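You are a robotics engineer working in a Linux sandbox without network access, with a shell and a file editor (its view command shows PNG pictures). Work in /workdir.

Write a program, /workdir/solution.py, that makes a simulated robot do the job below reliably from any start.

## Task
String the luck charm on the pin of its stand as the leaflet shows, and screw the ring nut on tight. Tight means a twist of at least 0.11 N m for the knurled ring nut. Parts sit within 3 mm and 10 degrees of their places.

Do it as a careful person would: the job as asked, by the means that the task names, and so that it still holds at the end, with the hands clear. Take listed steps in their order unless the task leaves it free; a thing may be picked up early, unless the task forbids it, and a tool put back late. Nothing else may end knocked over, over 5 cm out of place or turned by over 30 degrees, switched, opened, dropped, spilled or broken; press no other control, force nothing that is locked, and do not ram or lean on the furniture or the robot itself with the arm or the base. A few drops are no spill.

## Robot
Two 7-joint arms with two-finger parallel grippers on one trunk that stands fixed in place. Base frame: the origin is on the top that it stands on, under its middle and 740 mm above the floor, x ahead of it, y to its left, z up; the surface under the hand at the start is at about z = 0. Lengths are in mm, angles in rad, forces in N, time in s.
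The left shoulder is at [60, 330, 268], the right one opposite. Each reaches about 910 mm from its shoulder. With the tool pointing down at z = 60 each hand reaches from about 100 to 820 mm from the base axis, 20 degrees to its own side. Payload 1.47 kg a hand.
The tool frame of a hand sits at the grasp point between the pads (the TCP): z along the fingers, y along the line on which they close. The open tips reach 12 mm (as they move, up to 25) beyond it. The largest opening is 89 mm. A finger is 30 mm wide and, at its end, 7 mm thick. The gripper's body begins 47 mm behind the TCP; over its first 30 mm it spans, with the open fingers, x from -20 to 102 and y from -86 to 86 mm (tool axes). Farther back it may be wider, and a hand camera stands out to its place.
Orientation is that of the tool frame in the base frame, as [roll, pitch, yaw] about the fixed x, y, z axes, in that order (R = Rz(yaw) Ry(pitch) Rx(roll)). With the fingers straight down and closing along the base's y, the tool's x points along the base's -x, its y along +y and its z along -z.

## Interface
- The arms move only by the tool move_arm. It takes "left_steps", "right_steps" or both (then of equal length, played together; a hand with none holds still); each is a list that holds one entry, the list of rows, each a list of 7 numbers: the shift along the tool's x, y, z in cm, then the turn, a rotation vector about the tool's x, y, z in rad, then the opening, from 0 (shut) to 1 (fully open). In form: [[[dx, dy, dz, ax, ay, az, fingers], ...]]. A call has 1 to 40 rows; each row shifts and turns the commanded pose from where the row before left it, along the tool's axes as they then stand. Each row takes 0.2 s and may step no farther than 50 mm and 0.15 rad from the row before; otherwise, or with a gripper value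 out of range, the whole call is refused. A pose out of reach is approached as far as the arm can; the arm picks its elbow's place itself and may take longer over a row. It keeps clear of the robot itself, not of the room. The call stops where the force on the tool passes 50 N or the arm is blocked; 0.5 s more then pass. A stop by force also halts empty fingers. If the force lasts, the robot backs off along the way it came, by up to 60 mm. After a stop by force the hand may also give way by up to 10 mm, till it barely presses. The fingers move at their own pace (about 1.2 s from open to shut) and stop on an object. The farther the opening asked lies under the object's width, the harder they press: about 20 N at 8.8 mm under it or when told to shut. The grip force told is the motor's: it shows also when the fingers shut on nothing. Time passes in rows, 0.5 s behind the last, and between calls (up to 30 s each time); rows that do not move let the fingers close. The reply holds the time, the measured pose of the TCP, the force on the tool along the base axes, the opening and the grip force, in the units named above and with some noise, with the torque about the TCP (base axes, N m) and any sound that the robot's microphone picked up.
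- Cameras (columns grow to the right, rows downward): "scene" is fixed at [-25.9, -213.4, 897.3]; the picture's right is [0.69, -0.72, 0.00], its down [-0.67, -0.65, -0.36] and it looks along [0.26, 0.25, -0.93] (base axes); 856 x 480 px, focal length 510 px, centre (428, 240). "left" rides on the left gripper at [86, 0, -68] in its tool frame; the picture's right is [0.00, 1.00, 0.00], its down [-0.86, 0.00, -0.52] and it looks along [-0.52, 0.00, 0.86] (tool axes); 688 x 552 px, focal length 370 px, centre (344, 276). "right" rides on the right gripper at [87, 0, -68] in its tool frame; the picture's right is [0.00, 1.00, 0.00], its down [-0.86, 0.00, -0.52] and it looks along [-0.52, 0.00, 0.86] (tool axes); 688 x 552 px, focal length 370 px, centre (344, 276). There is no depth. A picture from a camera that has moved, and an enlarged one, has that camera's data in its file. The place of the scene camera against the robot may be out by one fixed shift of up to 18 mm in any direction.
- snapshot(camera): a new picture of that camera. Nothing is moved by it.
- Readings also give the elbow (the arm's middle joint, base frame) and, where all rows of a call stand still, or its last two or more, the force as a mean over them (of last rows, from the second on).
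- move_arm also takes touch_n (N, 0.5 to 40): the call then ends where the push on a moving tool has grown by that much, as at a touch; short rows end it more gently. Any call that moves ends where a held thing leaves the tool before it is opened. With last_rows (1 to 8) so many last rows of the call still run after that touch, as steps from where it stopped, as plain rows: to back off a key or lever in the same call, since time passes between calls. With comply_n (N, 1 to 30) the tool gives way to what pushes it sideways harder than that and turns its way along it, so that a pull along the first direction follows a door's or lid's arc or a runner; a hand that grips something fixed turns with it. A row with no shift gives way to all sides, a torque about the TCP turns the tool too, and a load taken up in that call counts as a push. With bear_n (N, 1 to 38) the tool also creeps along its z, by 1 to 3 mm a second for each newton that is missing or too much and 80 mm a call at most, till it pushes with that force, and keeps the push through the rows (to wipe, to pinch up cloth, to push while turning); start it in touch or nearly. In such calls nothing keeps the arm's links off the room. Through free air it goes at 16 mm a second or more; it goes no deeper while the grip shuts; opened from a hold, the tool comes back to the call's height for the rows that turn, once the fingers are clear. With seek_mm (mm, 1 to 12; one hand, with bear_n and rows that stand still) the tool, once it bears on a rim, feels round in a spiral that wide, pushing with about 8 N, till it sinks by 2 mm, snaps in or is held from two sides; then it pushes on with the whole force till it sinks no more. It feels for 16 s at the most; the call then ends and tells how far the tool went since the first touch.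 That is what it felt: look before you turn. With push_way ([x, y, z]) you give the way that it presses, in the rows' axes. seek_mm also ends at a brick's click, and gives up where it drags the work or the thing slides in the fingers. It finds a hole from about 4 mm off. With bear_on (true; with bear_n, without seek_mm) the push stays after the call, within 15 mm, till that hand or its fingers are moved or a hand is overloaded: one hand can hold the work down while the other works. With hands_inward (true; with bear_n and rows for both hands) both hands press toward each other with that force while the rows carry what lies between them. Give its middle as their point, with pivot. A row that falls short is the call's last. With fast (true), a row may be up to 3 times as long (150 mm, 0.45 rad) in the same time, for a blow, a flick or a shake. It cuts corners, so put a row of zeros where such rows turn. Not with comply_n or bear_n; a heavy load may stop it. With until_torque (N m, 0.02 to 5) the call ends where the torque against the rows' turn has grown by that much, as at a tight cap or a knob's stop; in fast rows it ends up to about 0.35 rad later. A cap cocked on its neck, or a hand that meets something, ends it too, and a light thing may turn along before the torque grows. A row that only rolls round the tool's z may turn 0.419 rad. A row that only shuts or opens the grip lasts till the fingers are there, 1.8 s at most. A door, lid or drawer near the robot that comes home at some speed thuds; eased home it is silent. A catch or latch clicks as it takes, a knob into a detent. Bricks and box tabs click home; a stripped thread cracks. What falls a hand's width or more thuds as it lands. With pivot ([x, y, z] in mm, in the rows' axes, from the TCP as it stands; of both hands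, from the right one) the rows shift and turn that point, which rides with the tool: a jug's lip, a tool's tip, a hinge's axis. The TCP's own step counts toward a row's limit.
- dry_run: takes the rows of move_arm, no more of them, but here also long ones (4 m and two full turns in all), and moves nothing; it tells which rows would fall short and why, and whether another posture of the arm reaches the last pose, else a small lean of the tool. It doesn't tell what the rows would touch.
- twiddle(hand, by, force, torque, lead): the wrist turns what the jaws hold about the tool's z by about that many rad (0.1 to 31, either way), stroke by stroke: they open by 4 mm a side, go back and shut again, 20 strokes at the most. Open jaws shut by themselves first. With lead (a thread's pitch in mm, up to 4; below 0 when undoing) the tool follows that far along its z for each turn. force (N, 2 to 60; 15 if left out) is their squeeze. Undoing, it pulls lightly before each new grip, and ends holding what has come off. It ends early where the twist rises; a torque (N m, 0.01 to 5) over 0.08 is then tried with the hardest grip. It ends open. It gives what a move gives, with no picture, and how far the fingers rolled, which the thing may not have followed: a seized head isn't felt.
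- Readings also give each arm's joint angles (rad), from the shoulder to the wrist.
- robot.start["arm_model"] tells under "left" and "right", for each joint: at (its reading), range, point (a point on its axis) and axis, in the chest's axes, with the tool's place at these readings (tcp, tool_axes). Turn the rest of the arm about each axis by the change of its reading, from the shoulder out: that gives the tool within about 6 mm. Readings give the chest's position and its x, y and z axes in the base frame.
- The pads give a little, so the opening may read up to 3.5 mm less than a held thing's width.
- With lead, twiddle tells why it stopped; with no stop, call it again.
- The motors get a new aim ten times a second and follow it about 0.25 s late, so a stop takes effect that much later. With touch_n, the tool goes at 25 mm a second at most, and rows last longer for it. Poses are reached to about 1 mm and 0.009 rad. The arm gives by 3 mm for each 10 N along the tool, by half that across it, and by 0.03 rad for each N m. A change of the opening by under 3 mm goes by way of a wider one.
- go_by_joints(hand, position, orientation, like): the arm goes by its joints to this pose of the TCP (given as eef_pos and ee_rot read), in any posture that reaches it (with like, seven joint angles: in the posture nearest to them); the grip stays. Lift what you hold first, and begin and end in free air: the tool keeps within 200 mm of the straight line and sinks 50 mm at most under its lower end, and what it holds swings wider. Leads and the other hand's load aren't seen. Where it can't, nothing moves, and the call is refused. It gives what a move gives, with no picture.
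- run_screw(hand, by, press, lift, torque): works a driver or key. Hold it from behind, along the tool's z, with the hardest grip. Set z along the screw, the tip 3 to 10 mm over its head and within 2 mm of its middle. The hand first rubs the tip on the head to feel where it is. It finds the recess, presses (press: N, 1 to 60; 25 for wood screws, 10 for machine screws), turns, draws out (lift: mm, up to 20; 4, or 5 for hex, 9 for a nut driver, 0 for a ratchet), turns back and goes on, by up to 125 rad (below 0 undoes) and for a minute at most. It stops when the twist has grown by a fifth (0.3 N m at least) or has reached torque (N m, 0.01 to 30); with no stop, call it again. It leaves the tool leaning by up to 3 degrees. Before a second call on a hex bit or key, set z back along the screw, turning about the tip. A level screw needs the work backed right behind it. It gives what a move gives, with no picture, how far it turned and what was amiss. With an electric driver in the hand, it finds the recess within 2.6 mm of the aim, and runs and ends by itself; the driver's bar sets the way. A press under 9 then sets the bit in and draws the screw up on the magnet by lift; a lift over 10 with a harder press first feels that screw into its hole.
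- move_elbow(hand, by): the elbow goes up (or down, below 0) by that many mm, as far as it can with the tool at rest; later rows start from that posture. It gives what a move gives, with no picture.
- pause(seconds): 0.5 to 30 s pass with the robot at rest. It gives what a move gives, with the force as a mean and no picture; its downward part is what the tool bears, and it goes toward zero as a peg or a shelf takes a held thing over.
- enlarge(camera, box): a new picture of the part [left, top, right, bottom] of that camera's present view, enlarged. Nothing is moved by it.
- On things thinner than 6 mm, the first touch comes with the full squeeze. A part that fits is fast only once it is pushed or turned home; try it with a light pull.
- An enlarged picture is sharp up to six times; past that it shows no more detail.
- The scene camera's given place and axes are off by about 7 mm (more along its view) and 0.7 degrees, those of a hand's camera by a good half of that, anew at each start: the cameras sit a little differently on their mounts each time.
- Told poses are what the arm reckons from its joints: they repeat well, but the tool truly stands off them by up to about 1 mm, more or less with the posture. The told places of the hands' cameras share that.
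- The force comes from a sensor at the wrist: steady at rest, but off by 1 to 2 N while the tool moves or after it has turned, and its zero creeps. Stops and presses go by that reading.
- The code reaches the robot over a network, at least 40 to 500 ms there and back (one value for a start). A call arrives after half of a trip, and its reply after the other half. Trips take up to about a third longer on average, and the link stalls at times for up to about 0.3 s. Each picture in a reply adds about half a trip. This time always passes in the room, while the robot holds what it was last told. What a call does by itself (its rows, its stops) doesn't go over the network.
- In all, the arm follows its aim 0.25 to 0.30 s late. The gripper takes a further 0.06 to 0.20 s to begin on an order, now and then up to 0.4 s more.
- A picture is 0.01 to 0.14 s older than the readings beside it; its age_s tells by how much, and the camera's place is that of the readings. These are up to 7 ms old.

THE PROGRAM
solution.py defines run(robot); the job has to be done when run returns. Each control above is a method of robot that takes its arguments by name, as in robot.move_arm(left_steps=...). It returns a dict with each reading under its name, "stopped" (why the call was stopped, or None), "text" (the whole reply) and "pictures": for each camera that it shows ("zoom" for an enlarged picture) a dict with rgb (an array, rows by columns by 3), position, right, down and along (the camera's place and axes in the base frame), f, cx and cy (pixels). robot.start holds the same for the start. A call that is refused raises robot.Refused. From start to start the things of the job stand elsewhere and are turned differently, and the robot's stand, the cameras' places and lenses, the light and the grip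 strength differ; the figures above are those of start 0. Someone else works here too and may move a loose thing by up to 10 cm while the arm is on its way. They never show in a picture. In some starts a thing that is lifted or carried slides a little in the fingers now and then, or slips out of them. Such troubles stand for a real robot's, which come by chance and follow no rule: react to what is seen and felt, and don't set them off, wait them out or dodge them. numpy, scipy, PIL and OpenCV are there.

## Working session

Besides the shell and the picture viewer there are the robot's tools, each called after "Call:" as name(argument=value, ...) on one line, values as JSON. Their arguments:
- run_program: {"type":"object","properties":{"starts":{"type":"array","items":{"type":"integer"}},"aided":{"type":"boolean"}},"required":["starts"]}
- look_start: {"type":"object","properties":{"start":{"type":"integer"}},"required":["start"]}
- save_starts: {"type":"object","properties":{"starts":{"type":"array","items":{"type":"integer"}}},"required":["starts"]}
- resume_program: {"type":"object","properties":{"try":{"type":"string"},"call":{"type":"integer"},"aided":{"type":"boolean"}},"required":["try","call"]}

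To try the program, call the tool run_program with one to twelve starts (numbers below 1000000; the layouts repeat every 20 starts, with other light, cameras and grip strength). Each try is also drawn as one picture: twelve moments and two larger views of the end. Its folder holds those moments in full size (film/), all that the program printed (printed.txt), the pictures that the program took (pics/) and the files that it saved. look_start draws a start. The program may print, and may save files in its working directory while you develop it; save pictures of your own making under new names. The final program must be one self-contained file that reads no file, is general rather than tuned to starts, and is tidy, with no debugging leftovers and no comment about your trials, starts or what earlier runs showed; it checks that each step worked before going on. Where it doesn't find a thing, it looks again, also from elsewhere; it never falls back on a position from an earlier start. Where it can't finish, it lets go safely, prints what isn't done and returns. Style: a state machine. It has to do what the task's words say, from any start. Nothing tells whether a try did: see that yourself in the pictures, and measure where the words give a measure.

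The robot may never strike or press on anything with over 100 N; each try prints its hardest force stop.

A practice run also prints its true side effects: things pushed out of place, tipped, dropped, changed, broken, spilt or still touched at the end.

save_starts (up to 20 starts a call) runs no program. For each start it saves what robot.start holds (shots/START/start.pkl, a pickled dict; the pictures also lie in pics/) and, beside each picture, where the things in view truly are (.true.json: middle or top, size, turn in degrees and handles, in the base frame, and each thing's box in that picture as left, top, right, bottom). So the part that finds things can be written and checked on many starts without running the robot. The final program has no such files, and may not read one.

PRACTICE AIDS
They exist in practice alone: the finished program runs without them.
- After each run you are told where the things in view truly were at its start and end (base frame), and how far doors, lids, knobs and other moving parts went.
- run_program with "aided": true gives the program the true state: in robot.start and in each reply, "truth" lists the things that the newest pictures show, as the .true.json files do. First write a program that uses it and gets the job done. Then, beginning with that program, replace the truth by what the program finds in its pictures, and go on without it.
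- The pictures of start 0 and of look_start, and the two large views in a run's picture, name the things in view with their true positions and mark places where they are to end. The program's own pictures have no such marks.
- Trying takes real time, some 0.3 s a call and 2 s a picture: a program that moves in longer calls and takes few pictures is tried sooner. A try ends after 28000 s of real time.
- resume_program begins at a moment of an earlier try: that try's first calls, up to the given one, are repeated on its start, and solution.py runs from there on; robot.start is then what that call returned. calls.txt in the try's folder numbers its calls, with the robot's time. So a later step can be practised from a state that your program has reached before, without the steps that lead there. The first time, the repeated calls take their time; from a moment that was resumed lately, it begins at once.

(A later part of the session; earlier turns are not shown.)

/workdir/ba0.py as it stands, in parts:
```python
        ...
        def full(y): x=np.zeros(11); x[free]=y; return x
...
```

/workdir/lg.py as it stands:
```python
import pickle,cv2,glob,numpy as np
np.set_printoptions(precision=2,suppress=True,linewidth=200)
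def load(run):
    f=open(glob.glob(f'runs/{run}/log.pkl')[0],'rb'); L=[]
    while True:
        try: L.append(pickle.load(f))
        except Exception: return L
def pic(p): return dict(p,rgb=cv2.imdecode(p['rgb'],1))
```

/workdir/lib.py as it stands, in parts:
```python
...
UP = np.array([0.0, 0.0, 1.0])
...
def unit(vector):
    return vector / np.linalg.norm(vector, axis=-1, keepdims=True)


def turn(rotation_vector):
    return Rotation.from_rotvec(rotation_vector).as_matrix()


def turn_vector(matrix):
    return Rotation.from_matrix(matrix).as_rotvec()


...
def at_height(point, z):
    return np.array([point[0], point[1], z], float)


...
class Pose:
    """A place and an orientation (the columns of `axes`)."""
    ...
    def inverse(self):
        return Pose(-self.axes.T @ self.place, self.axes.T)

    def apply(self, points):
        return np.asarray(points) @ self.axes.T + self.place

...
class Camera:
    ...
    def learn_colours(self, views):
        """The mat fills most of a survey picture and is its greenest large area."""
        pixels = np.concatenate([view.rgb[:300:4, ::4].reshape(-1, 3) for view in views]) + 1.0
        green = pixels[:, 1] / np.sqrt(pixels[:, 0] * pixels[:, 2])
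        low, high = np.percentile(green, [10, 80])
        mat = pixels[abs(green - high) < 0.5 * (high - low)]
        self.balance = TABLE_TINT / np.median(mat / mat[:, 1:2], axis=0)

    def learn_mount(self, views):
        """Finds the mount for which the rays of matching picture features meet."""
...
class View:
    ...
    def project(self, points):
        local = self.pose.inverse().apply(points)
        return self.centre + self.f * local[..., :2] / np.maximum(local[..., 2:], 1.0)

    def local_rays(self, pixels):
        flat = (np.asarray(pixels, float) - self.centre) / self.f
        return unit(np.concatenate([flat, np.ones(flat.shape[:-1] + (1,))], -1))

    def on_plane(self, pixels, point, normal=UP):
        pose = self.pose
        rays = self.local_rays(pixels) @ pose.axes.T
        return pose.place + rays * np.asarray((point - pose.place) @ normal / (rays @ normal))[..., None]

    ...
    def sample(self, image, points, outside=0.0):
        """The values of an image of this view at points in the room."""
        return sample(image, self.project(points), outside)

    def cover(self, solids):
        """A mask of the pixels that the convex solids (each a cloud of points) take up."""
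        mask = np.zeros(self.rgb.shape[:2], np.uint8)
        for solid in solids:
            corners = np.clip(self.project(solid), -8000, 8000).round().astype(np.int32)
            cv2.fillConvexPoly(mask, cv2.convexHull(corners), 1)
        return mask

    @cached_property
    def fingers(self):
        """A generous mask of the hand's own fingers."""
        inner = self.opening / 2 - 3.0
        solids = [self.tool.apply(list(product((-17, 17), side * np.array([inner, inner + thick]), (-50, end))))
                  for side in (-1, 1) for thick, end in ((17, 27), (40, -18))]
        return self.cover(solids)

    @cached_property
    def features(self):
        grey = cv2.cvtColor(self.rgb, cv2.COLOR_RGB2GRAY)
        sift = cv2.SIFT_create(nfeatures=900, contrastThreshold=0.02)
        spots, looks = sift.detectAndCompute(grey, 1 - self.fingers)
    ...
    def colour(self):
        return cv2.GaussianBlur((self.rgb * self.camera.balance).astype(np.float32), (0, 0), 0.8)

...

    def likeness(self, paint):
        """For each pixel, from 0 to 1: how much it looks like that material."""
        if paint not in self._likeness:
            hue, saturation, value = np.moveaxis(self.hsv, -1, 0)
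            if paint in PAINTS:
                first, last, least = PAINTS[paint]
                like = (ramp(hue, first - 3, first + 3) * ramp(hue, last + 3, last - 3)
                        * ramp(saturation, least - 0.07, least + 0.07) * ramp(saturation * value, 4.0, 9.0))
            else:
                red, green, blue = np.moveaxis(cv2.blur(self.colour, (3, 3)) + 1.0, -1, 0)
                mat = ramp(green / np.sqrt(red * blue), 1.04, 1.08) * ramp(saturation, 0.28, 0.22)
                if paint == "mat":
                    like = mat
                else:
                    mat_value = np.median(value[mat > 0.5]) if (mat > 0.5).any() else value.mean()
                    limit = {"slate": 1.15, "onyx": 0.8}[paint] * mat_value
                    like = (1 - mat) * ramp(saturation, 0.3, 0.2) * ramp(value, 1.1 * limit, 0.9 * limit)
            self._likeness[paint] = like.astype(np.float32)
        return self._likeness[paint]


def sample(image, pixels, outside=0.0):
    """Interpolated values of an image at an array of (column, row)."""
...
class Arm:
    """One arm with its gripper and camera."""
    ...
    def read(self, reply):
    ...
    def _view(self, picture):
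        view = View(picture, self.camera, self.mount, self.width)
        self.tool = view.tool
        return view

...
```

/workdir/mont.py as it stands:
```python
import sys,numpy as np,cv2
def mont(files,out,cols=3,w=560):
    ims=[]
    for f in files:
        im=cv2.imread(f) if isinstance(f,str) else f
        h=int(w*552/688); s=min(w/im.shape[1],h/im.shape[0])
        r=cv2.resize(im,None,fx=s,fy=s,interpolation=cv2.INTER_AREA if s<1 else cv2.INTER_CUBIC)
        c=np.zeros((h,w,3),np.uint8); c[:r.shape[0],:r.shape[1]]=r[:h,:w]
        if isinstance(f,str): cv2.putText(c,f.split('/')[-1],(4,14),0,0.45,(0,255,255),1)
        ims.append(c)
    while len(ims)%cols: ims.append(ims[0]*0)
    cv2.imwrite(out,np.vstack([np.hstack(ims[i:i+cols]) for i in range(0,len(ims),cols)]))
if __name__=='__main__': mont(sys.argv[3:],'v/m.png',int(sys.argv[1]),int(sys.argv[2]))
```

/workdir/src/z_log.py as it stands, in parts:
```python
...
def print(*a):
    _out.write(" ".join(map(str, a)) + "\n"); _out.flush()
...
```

View /workdir/v/m.png

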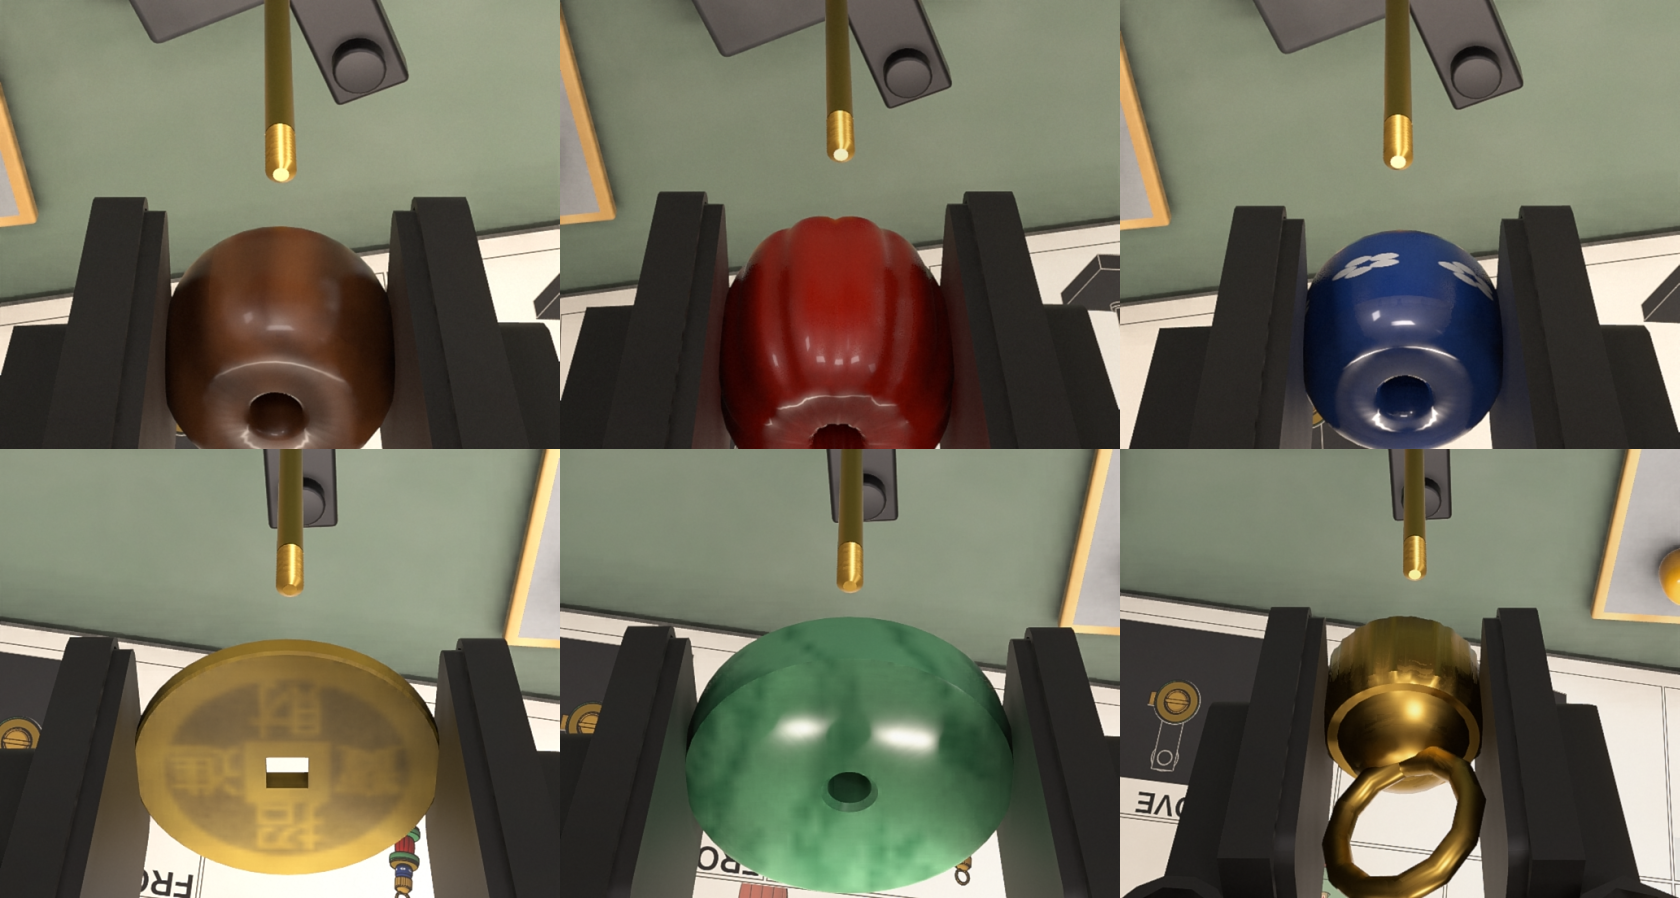

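```bash
cd /workdir/src; cat > c_shape.py <<'E'

# ----------------------------------------------------------------------------------- parts, shapes

def circle(radius, z=0.0, count=48):
    angles = np.linspace(0.0, 2 * np.pi, count, endpoint=False)
    return np.column_stack([radius * np.cos(angles), radius * np.sin(angles), np.full(count, z)])


def lathe(*profile):
    """A convex turned solid about z, as a cloud of points; the profile holds (radius, z)."""
    return np.concatenate([circle(radius, z) for radius, z in profile])


def barrel(width, height, end_width):
    along = np.linspace(-1.0, 1.0, 11)
    radii = np.sqrt(width ** 2 - (width ** 2 - end_width ** 2) * along ** 2) / 2
    return lathe(*zip(radii, along * height / 2))


def hoop(radius, wire, z):
    """An upright ring, as short convex pieces."""
    section = circle(wire, count=10) + [radius, 0.0, 0.0]
    cuts = [section @ turn([0.0, angle, 0.0]).T + z * UP for angle in np.linspace(0.0, 2 * np.pi, 15)]
    return [np.concatenate(ends) for ends in zip(cuts, cuts[1:])]


@dataclass(eq=False)
class Shape:
    """A kind of thing, with its hole along z and its origin where the fingers take it."""
    name: str
    paint: str
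    width: float
    foot: float                 # from the origin down to the lower face
    top: float                  # from the origin up to the highest point
    solids: list
    bore: tuple = None          # radius and z of the hole's dark rim
    seen_from: float = -np.inf  # the outline counts from this z upward

    def outline(self, pose, view, spacing=1.0):
        """Points of the shape that lie on its outline in the view, and the outward picture normals."""
        solids = [pose.apply(solid) for solid in self.solids]
        step = spacing * view.scale(pose.place)
        points, normals = [], []
        for solid in solids:
            pixels = view.project(solid)
            order = cv2.convexHull(pixels.astype(np.float32), returnPoints=False)[:, 0]
            sides = np.roll(pixels[order], -1, 0) - pixels[order]
            lengths = np.linalg.norm(sides, axis=1)
            ends = np.concatenate([[0.0], np.cumsum(lengths)])
            at = np.arange(step / 2, ends[-1], step)
            i = np.searchsorted(ends, at) - 1
            share = ((at - ends[i]) / lengths[i])[:, None]
            points.append((1 - share) * solid[order[i]] + share * solid[np.roll(order, -1)[i]])
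            normals.append(sides[i, ::-1] * [1, -1] / lengths[i, None])
        points, normals = np.concatenate(points), np.concatenate(normals)
        keep = (points - pose.place) @ pose.axis > self.seen_from
        if len(solids) > 1:
            keep &= sample(view.cover(solids), view.project(points) + 2.0 * normals) == 0
        return points[keep], normals[keep]

    def bore_rim(self, pose, view):
        """The same for the rim of the hole, if an end of it faces the camera."""
        facing = unit(view.pose.place - pose.place) @ pose.axis
        if self.bore is None or abs(facing) < 0.5:
            return None
        points = pose.apply(circle(self.bore[0], np.sign(facing) * self.bore[1], 24))
        pixels = view.project(points)
        normals = unit((np.roll(pixels, -1, 0) - np.roll(pixels, 1, 0))[:, ::-1] * [1, -1])
        return points, normals * np.sign(((pixels - pixels.mean(0)) * normals).sum(1))[:, None]


def bead(name, paint, width, height, end_width, chamfer=1.2):
    return Shape(name, paint, width, height / 2, height / 2, [barrel(width, height, end_width)],
                 bore=(2.5, height / 2 - chamfer))


ROSEWOOD = bead("rosewood bead", "rosewood", 24.0, 18.0, 14.0)
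LACQUER = bead("lacquer bead", "lacquer", 26.0, 26.0, 14.0)
PORCELAIN = bead("porcelain bead", "porcelain", 22.0, 17.0, 13.0)
JADE = bead("jade disc", "jade", 39.0, 9.0, 37.0, chamfer=0.8)
COIN = Shape("brass coin", "brass", 36.0, 1.2, 1.2, [lathe((18.0, -1.2), (18.0, 1.2))])
NUT = Shape("ring nut", "brass", 22.0, 8.0, 30.0,
            [lathe((10.2, -8.0), (10.9, -7.2), (10.9, 6.2), (10.2, 7.0), (6.0, 12.0)), *hoop(8.5, 1.5, 20.0)])
AMBER = bead("amber bead", "brass", 24.0, 20.0, 14.0)
ONYX = bead("onyx bead", "onyx", 22.0, 17.0, 13.0)
PIN_TIP = Shape("pin", "brass", 3.8, 12.0, 0.0, [lathe((0.95, 0.0), (1.9, -1.5), (1.9, -12.0))], seen_from=-7.0)

LEAFLET_ORDER = (ROSEWOOD, COIN, JADE, LACQUER, JADE, COIN, PORCELAIN, NUT)


# ------------------------------------------------------------------- fitting a shape to pictures

def find_edges(view, inside, points, normals, reach):
    """Seeks, across an expected outline, the edge of the area that the image `inside` marks.

    Returns for each point the normal of the plane through the camera and that edge, and whether an
    edge was found within `reach` mm.
    """
    scale = view.scale(points.mean(0))
    band = max(2, round(0.6 * scale))
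    span = max(2, round(reach * scale))
    offsets = np.arange(-span - band, span + band + 1)
    pixels = view.project(points)
    grid = pixels[:, None] + offsets[:, None] * normals[:, None]
    sharpness = np.linalg.norm(np.gradient(np.sqrt(sample(view.colour, grid)), axis=1), axis=2)
    total = np.cumsum(sample(inside, grid, np.nan), axis=1)
    contrast = np.nan_to_num(2 * total[:, band:-band] - total[:, :-2 * band] - total[:, 2 * band:]) / band
    rows = np.arange(len(points))
    best = np.argmax(contrast * np.sqrt(sharpness[:, band:-band]), axis=1)
    near = best[:, None] + band + np.arange(-2, 3)
    weight = sharpness[rows[:, None], near] ** 2 + 1e-9
    pixels = pixels + normals * ((weight * offsets[near]).sum(1) / weight.sum(1))[:, None]
    planes = unit(np.cross(view.local_rays(pixels), view.local_rays(pixels + normals[:, ::-1] * [1, -1])))
    return planes @ view.pose.axes.T, contrast[rows, best] > 0.25


def fit(shape, guess, views, leeway, frame=np.eye(3), reaches=(2.5, 1.5, 0.9, 0.6)):
    """The pose near the guess at which the shape's outline lies on the edges in the views.

    `leeway` tells how far off the guess may be: three shifts and three turns along the axes of
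    `frame`.  Returns the pose and the share of the outline that has been found.
    """
    pose, share = guess, 0.0
    prior = np.kron(np.eye(2), frame.T) / np.array(leeway)[:, None]
    for reach in reaches:
        rows, misses, found = [], [], []
        for view in views:
            marks = [(view.likeness(shape.paint), shape.outline(pose, view, min(1.0, shape.width / 12)))]
            marks.append((view.darkness, shape.bore_rim(pose, view)))
            for inside, mark in marks:
                if mark is not None:
                    planes, seen = find_edges(view, inside, *mark, reach)
                    rows.append(np.hstack([planes, np.cross(mark[0] - pose.place, planes)]))
                    misses.append(((view.pose.place - mark[0]) * planes).sum(1))
                    found.append(seen)
        rows, misses, found = np.concatenate(rows), np.concatenate(misses), np.concatenate(found)
        off = np.concatenate([pose.place - guess.place, turn_vector(pose.axes @ guess.axes.T)])
        change = np.zeros(6)
        for tolerance in reach * np.array([1.0, 0.5, 0.3, 0.25, 0.25]):
            weight = found / np.hypot(1.0, (misses - rows @ change) / tolerance) / 0.35
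            change = np.linalg.lstsq(np.vstack([rows * weight[:, None], prior]),
                                     np.concatenate([misses * weight, -prior @ off]), rcond=None)[0]
        pose = Pose(pose.place + change[:3], turn(change[3:]) @ pose.axes)
        share = np.mean(found & (abs(misses - rows @ change) < 0.35))
    return pose, share


def search(shape, guess, view, radius, normal=UP):
    """Slides the shape in the plane with that normal to where its outline best parts its colour from
    the surroundings.  Returns the pose and that contrast (1 at best)."""
    scale = view.scale(guess.place)
    points, normals = shape.outline(guess, view, min(1.5, shape.width / 8))
    pixels = view.project(points)
    steps = np.arange(-radius, radius + 0.1, 0.7) * scale
    shifts = np.stack(np.meshgrid(steps, steps), -1).reshape(-1, 1, 2)
    like, across = view.likeness(shape.paint), 0.8 * scale * normals
    contrast = (sample(like, pixels - across + shifts) - sample(like, pixels + across + shifts, 1.0)).mean(1)
    best = np.argmax(contrast)
    place = view.on_plane(view.project(guess.place) + shifts[best, 0], guess.place, normal)
    return Pose(place, guess.axes), contrast[best]

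E
python3 - <<'E'
s=open('b_camera.py').read()
s=s.replace('''    def likeness(self, paint):''','''    @cached_property
    def darkness(self):
        return -np.log(self.colour.mean(2) + 5.0)

    def likeness(self, paint):''')
open('b_camera.py','w').write(s)
E
cd ..; cat src/a_base.py src/b_camera.py src/c_shape.py src/e_arm.py > lib.py
cat >> lg.py <<'E'
class FakeRobot:
    def __init__(s,L): s.start=dict(L[0][2],pictures={k:pic(p) for k,p in L[0][2]['pictures'].items()})
def views(run,lib,cal=True):
    L=load(run); rb=FakeRobot(L); A={h:lib.Arm(rb,h) for h in('left','right')}; V=[]
    for i,(n,k,r,t) in enumerate(L):
        if 'left_width' in r:
            for a in A.values(): a.read(r)
        if n in('snapshot','enlarge') and k['camera']!='scene':
            v=A[k['camera']]._view(pic(list(r['pictures'].values())[0])); v.tag=t; v.kind=n; v.hand=k['camera']; v.n=i; v.truth=r.get('truth'); V.append(v)
    if cal:
        for h,a in A.items():
            S=[v for v in V if v.hand==h and v.kind=='snapshot'][:6]
            if len(S)>3: a.camera.learn_colours(S); a.camera.learn_mount(S)
    return L,A,V
def draw(v,shape,pose,crop=True):
    im=np.clip(v.rgb*v.camera.balance,0,255).astype(np.uint8)[...,::-1].copy()
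    P=[shape.outline(pose,v,0.6)[0]]; b=shape.bore_rim(pose,v)
    if b: P.append(b[0])
    q=v.project(np.concatenate(P))
    k=1
    if crop:
        c=(q.min(0)+q.max(0))/2; h=max(np.ptp(q,axis=0))*0.62+4; k=276/h
        im=cv2.warpAffine(im,np.array([[k,0,344-k*c[0]],[0,k,276-k*c[1]]]),(688,552),flags=cv2.INTER_CUBIC); q=(q-c)*k+[344,276]
    for u in q: cv2.circle(im,tuple((u*16).round().astype(int).tolist()),28,(255,0,255),-1,cv2.LINE_AA,4)
    return im
E
cat > prof.py <<'E'
from lg import *
import lib
from lib import *
from mont import mont
L,A,V=views('006*',lib)
T={}
for t in L[0][2]['truth']: T.setdefault(t['name'],[]).append(t)
ims=[]
for n,sh in [('rosewood bead',ROSEWOOD),('lacquer bead',LACQUER),('porcelain bead',PORCELAIN),('large brass coin',COIN),('jade disc',JADE),('knurled ring nut',NUT)]:
    t=min(T[n],key=lambda t:t['centre'][1]); Z=[v for v in V if v.tag==n and v.kind=='enlarge']
    g=Pose(at_height(t['centre'],t['foot_top_z'][0]+sh.foot),turn(np.radians(t['yaw'])*UP))
    p,q=fit(sh,g,Z[:3],[5,5,5,.2,.2,.5]); print(n,p.place-g.place,p.axis,q)
    for v in Z[:3]:
        p1,q=fit(sh,p,[v],[5,5,5,.2,.2,.5]); print('    1view',p1.place-g.place,p1.axis,round(q,2),search(sh,g,v,8)[1].round(2))
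    rel=Z[3].tool.inverse()@g
    for v in Z[3:]:
        p1,q=fit(sh,v.tool@rel,[v],[5,5,5,.2,.2,.5]); r=v.tool.inverse()@p1; print('    held',r.place,'exp',rel.place,r.axis,round(q,2))
    ims+=[draw(Z[2],sh,p),draw(v,sh,p1)]
    g=Pose(at_height(T['stringing stand'][0]['centre'],212),np.eye(3)); s,c=search(PIN_TIP,g,v,8); p,q=fit(PIN_TIP,s,[v],[5,5,.01,.001,.001,.001],reaches=(1,.6,.4)); print('    pin',p.place,c,q)
ims+=[draw(v,PIN_TIP,p),draw(Z[4],NUT,fit(NUT,Z[4].tool@rel,[Z[4]],[5,5,5,.2,.2,.5])[0]),draw(Z[1],NUT,fit(NUT,Z[3].tool@rel,Z[:3],[5,5,5,.2,.2,.5])[0])]
mont(ims,'v/m.png',5,370)
E
python3 prof.py
```

```text
rosewood bead [ 0.44 -0.48  6.14] [-0.    0.04  1.  ] 0.6543624161073825
    1view [ 1.11 -2.79  1.35] [-0.02  0.08  1.  ] 0.75 0.91
    1view [ 1.08 -1.21  4.91] [-0.03  0.05  1.  ] 0.68 0.85
    1view [-0.15  0.27  7.01] [0.02 0.01 1.  ] 0.58 0.71
    held [-2.18 -0.77 16.21] exp [ 0.32 -0.94 18.92] [ 0.28  0.23 -0.93] 0.35
    held [-5.78 -0.5  21.17] exp [ 0.32 -0.94 18.92] [ 0.19  0.1  -0.98] 0.28
    held [-7.49 -1.21 23.17] exp [ 0.32 -0.94 18.92] [ 0.41  0.13 -0.9 ] 0.34
    pin [278.4   37.05 212.  ] 0.7727739 0.7428571428571429
lacquer bead [0.17 0.46 6.71] [0.01 0.02 1.  ] 0.6371951219512195
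    1view [-0.65 -1.15  3.45] [0.04 0.04 1.  ] 0.63 0.86
    1view [0.32 0.79 7.32] [0.01 0.03 1.  ] 0.62 0.82
    1view [0.26 1.29 7.29] [0.   0.01 1.  ] 0.71 0.7
    held [ 4.44 -0.63  3.85] exp [-0.26 -0.93 14.44] [ 0.27 -0.04 -0.96] 0.57
    held [ 4.87 -0.63  3.29] exp [-0.26 -0.93 14.44] [ 0.35  0.02 -0.94] 0.56
    held [ 9.3  -0.51 -0.13] exp [-0.26 -0.93 14.44] [ 0.46  0.16 -0.87] 0.38
    pin [278.13  37.08 212.  ] 0.7867947 0.7714285714285715
porcelain bead [-0.1   0.48  6.5 ] [0.   0.06 1.  ] 0.7892857142857143
    1view [-0.11  0.04  5.23] [0.01 0.05 1.  ] 0.84 0.88
    1view [0.09 0.07 5.92] [-0.02  0.06  1.  ] 0.8 0.81
    1view [ 0.06 -0.37  5.81] [-0.01  0.08  1.  ] 0.68 0.76
    held [-0.11 -1.89 15.5 ] exp [-0.22 -1.41 19.14] [ 0.29  0.25 -0.93] 0.35
    held [-1.52 -0.26 17.59] exp [-0.22 -1.41 19.14] [ 0.27  0.09 -0.96] 0.4
    held [-1.11 -2.08 17.76] exp [-0.22 -1.41 19.14] [ 0.06  0.24 -0.97] 0.28
    pin [278.62  37.26 212.  ] 0.7927044 0.7352941176470589
large brass coin [ 1.6   1.31 -1.2 ] [ 0.01 -0.    1.  ] 0.9655172413793104
    1view [ 1.93  0.89 -1.99] [ 0.   -0.01  1.  ] 1.0 1.0
    1view [ 1.86  1.37 -1.52] [ 0. -0.  1.] 1.0 1.0
    1view [ 1.64  1.59 -1.43] [0.01 0.   1.  ] 1.0 0.99
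    held [-2.48  1.17 21.13] exp [-0.23  0.37 19.76] [-0.01  0.   -1.  ] 0.88
    held [-2.65  1.15 21.24] exp [-0.23  0.37 19.76] [-0.01  0.   -1.  ] 0.93
    held [-2.61  1.17 21.21] exp [-0.23  0.37 19.76] [-0.01  0.   -1.  ] 0.9
    pin [282.94  37.94 212.  ] 1.0 1.0
jade disc [ 1.37  1.36 -1.19] [0.02 0.01 1.  ] 0.8286384976525821
    1view [ 1.16  1.16 -0.95] [-0.01 -0.    1.  ] 0.91 0.99
    1view [ 1.18  1.6  -0.71] [0.02 0.   1.  ] 0.96 0.96
    1view [ 1.1   1.44 -1.1 ] [0.04 0.   1.  ] 0.87 0.64
    held [-1.05  1.19 17.5 ] exp [-0.09 -0.04 16.5 ] [-0.03  0.01 -1.  ] 0.88
    held [-1.09  1.2  17.49] exp [-0.09 -0.04 16.5 ] [-0.03  0.   -1.  ] 0.88
    held [-1.1   1.17 17.47] exp [-0.09 -0.04 16.5 ] [-0.03  0.01 -1.  ] 0.91
    pin [283.26  38.19 212.  ] 1.0 1.0
knurled ring nut [ 3.32  0.01 -2.73] [-0.05  0.03  1.  ] 0.6051282051282051
    1view [  4.96  -3.04 -10.44] [-0.02 -0.    1.  ] 0.63 0.69
    1view [ 3.23  0.05 -2.03] [-0.07  0.03  1.  ] 0.77 0.74
    1view [ 2.78  0.74 -1.89] [-0.06  0.04  1.  ] 0.69 0.74
    held [-2.14  1.04 22.2 ] exp [ 0.02 -0.3  19.85] [ 0.06 -0.   -1.  ] 0.68
    held [-1.99  1.05 21.94] exp [ 0.02 -0.3  19.85] [ 0.07 -0.   -1.  ] 0.68
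    held [-1.16  1.29 20.99] exp [ 0.02 -0.3  19.85] [ 0.09 -0.01 -1.  ] 0.56
    pin [283.47  38.24 212.  ] 0.83698106 0.8648648648648649
```

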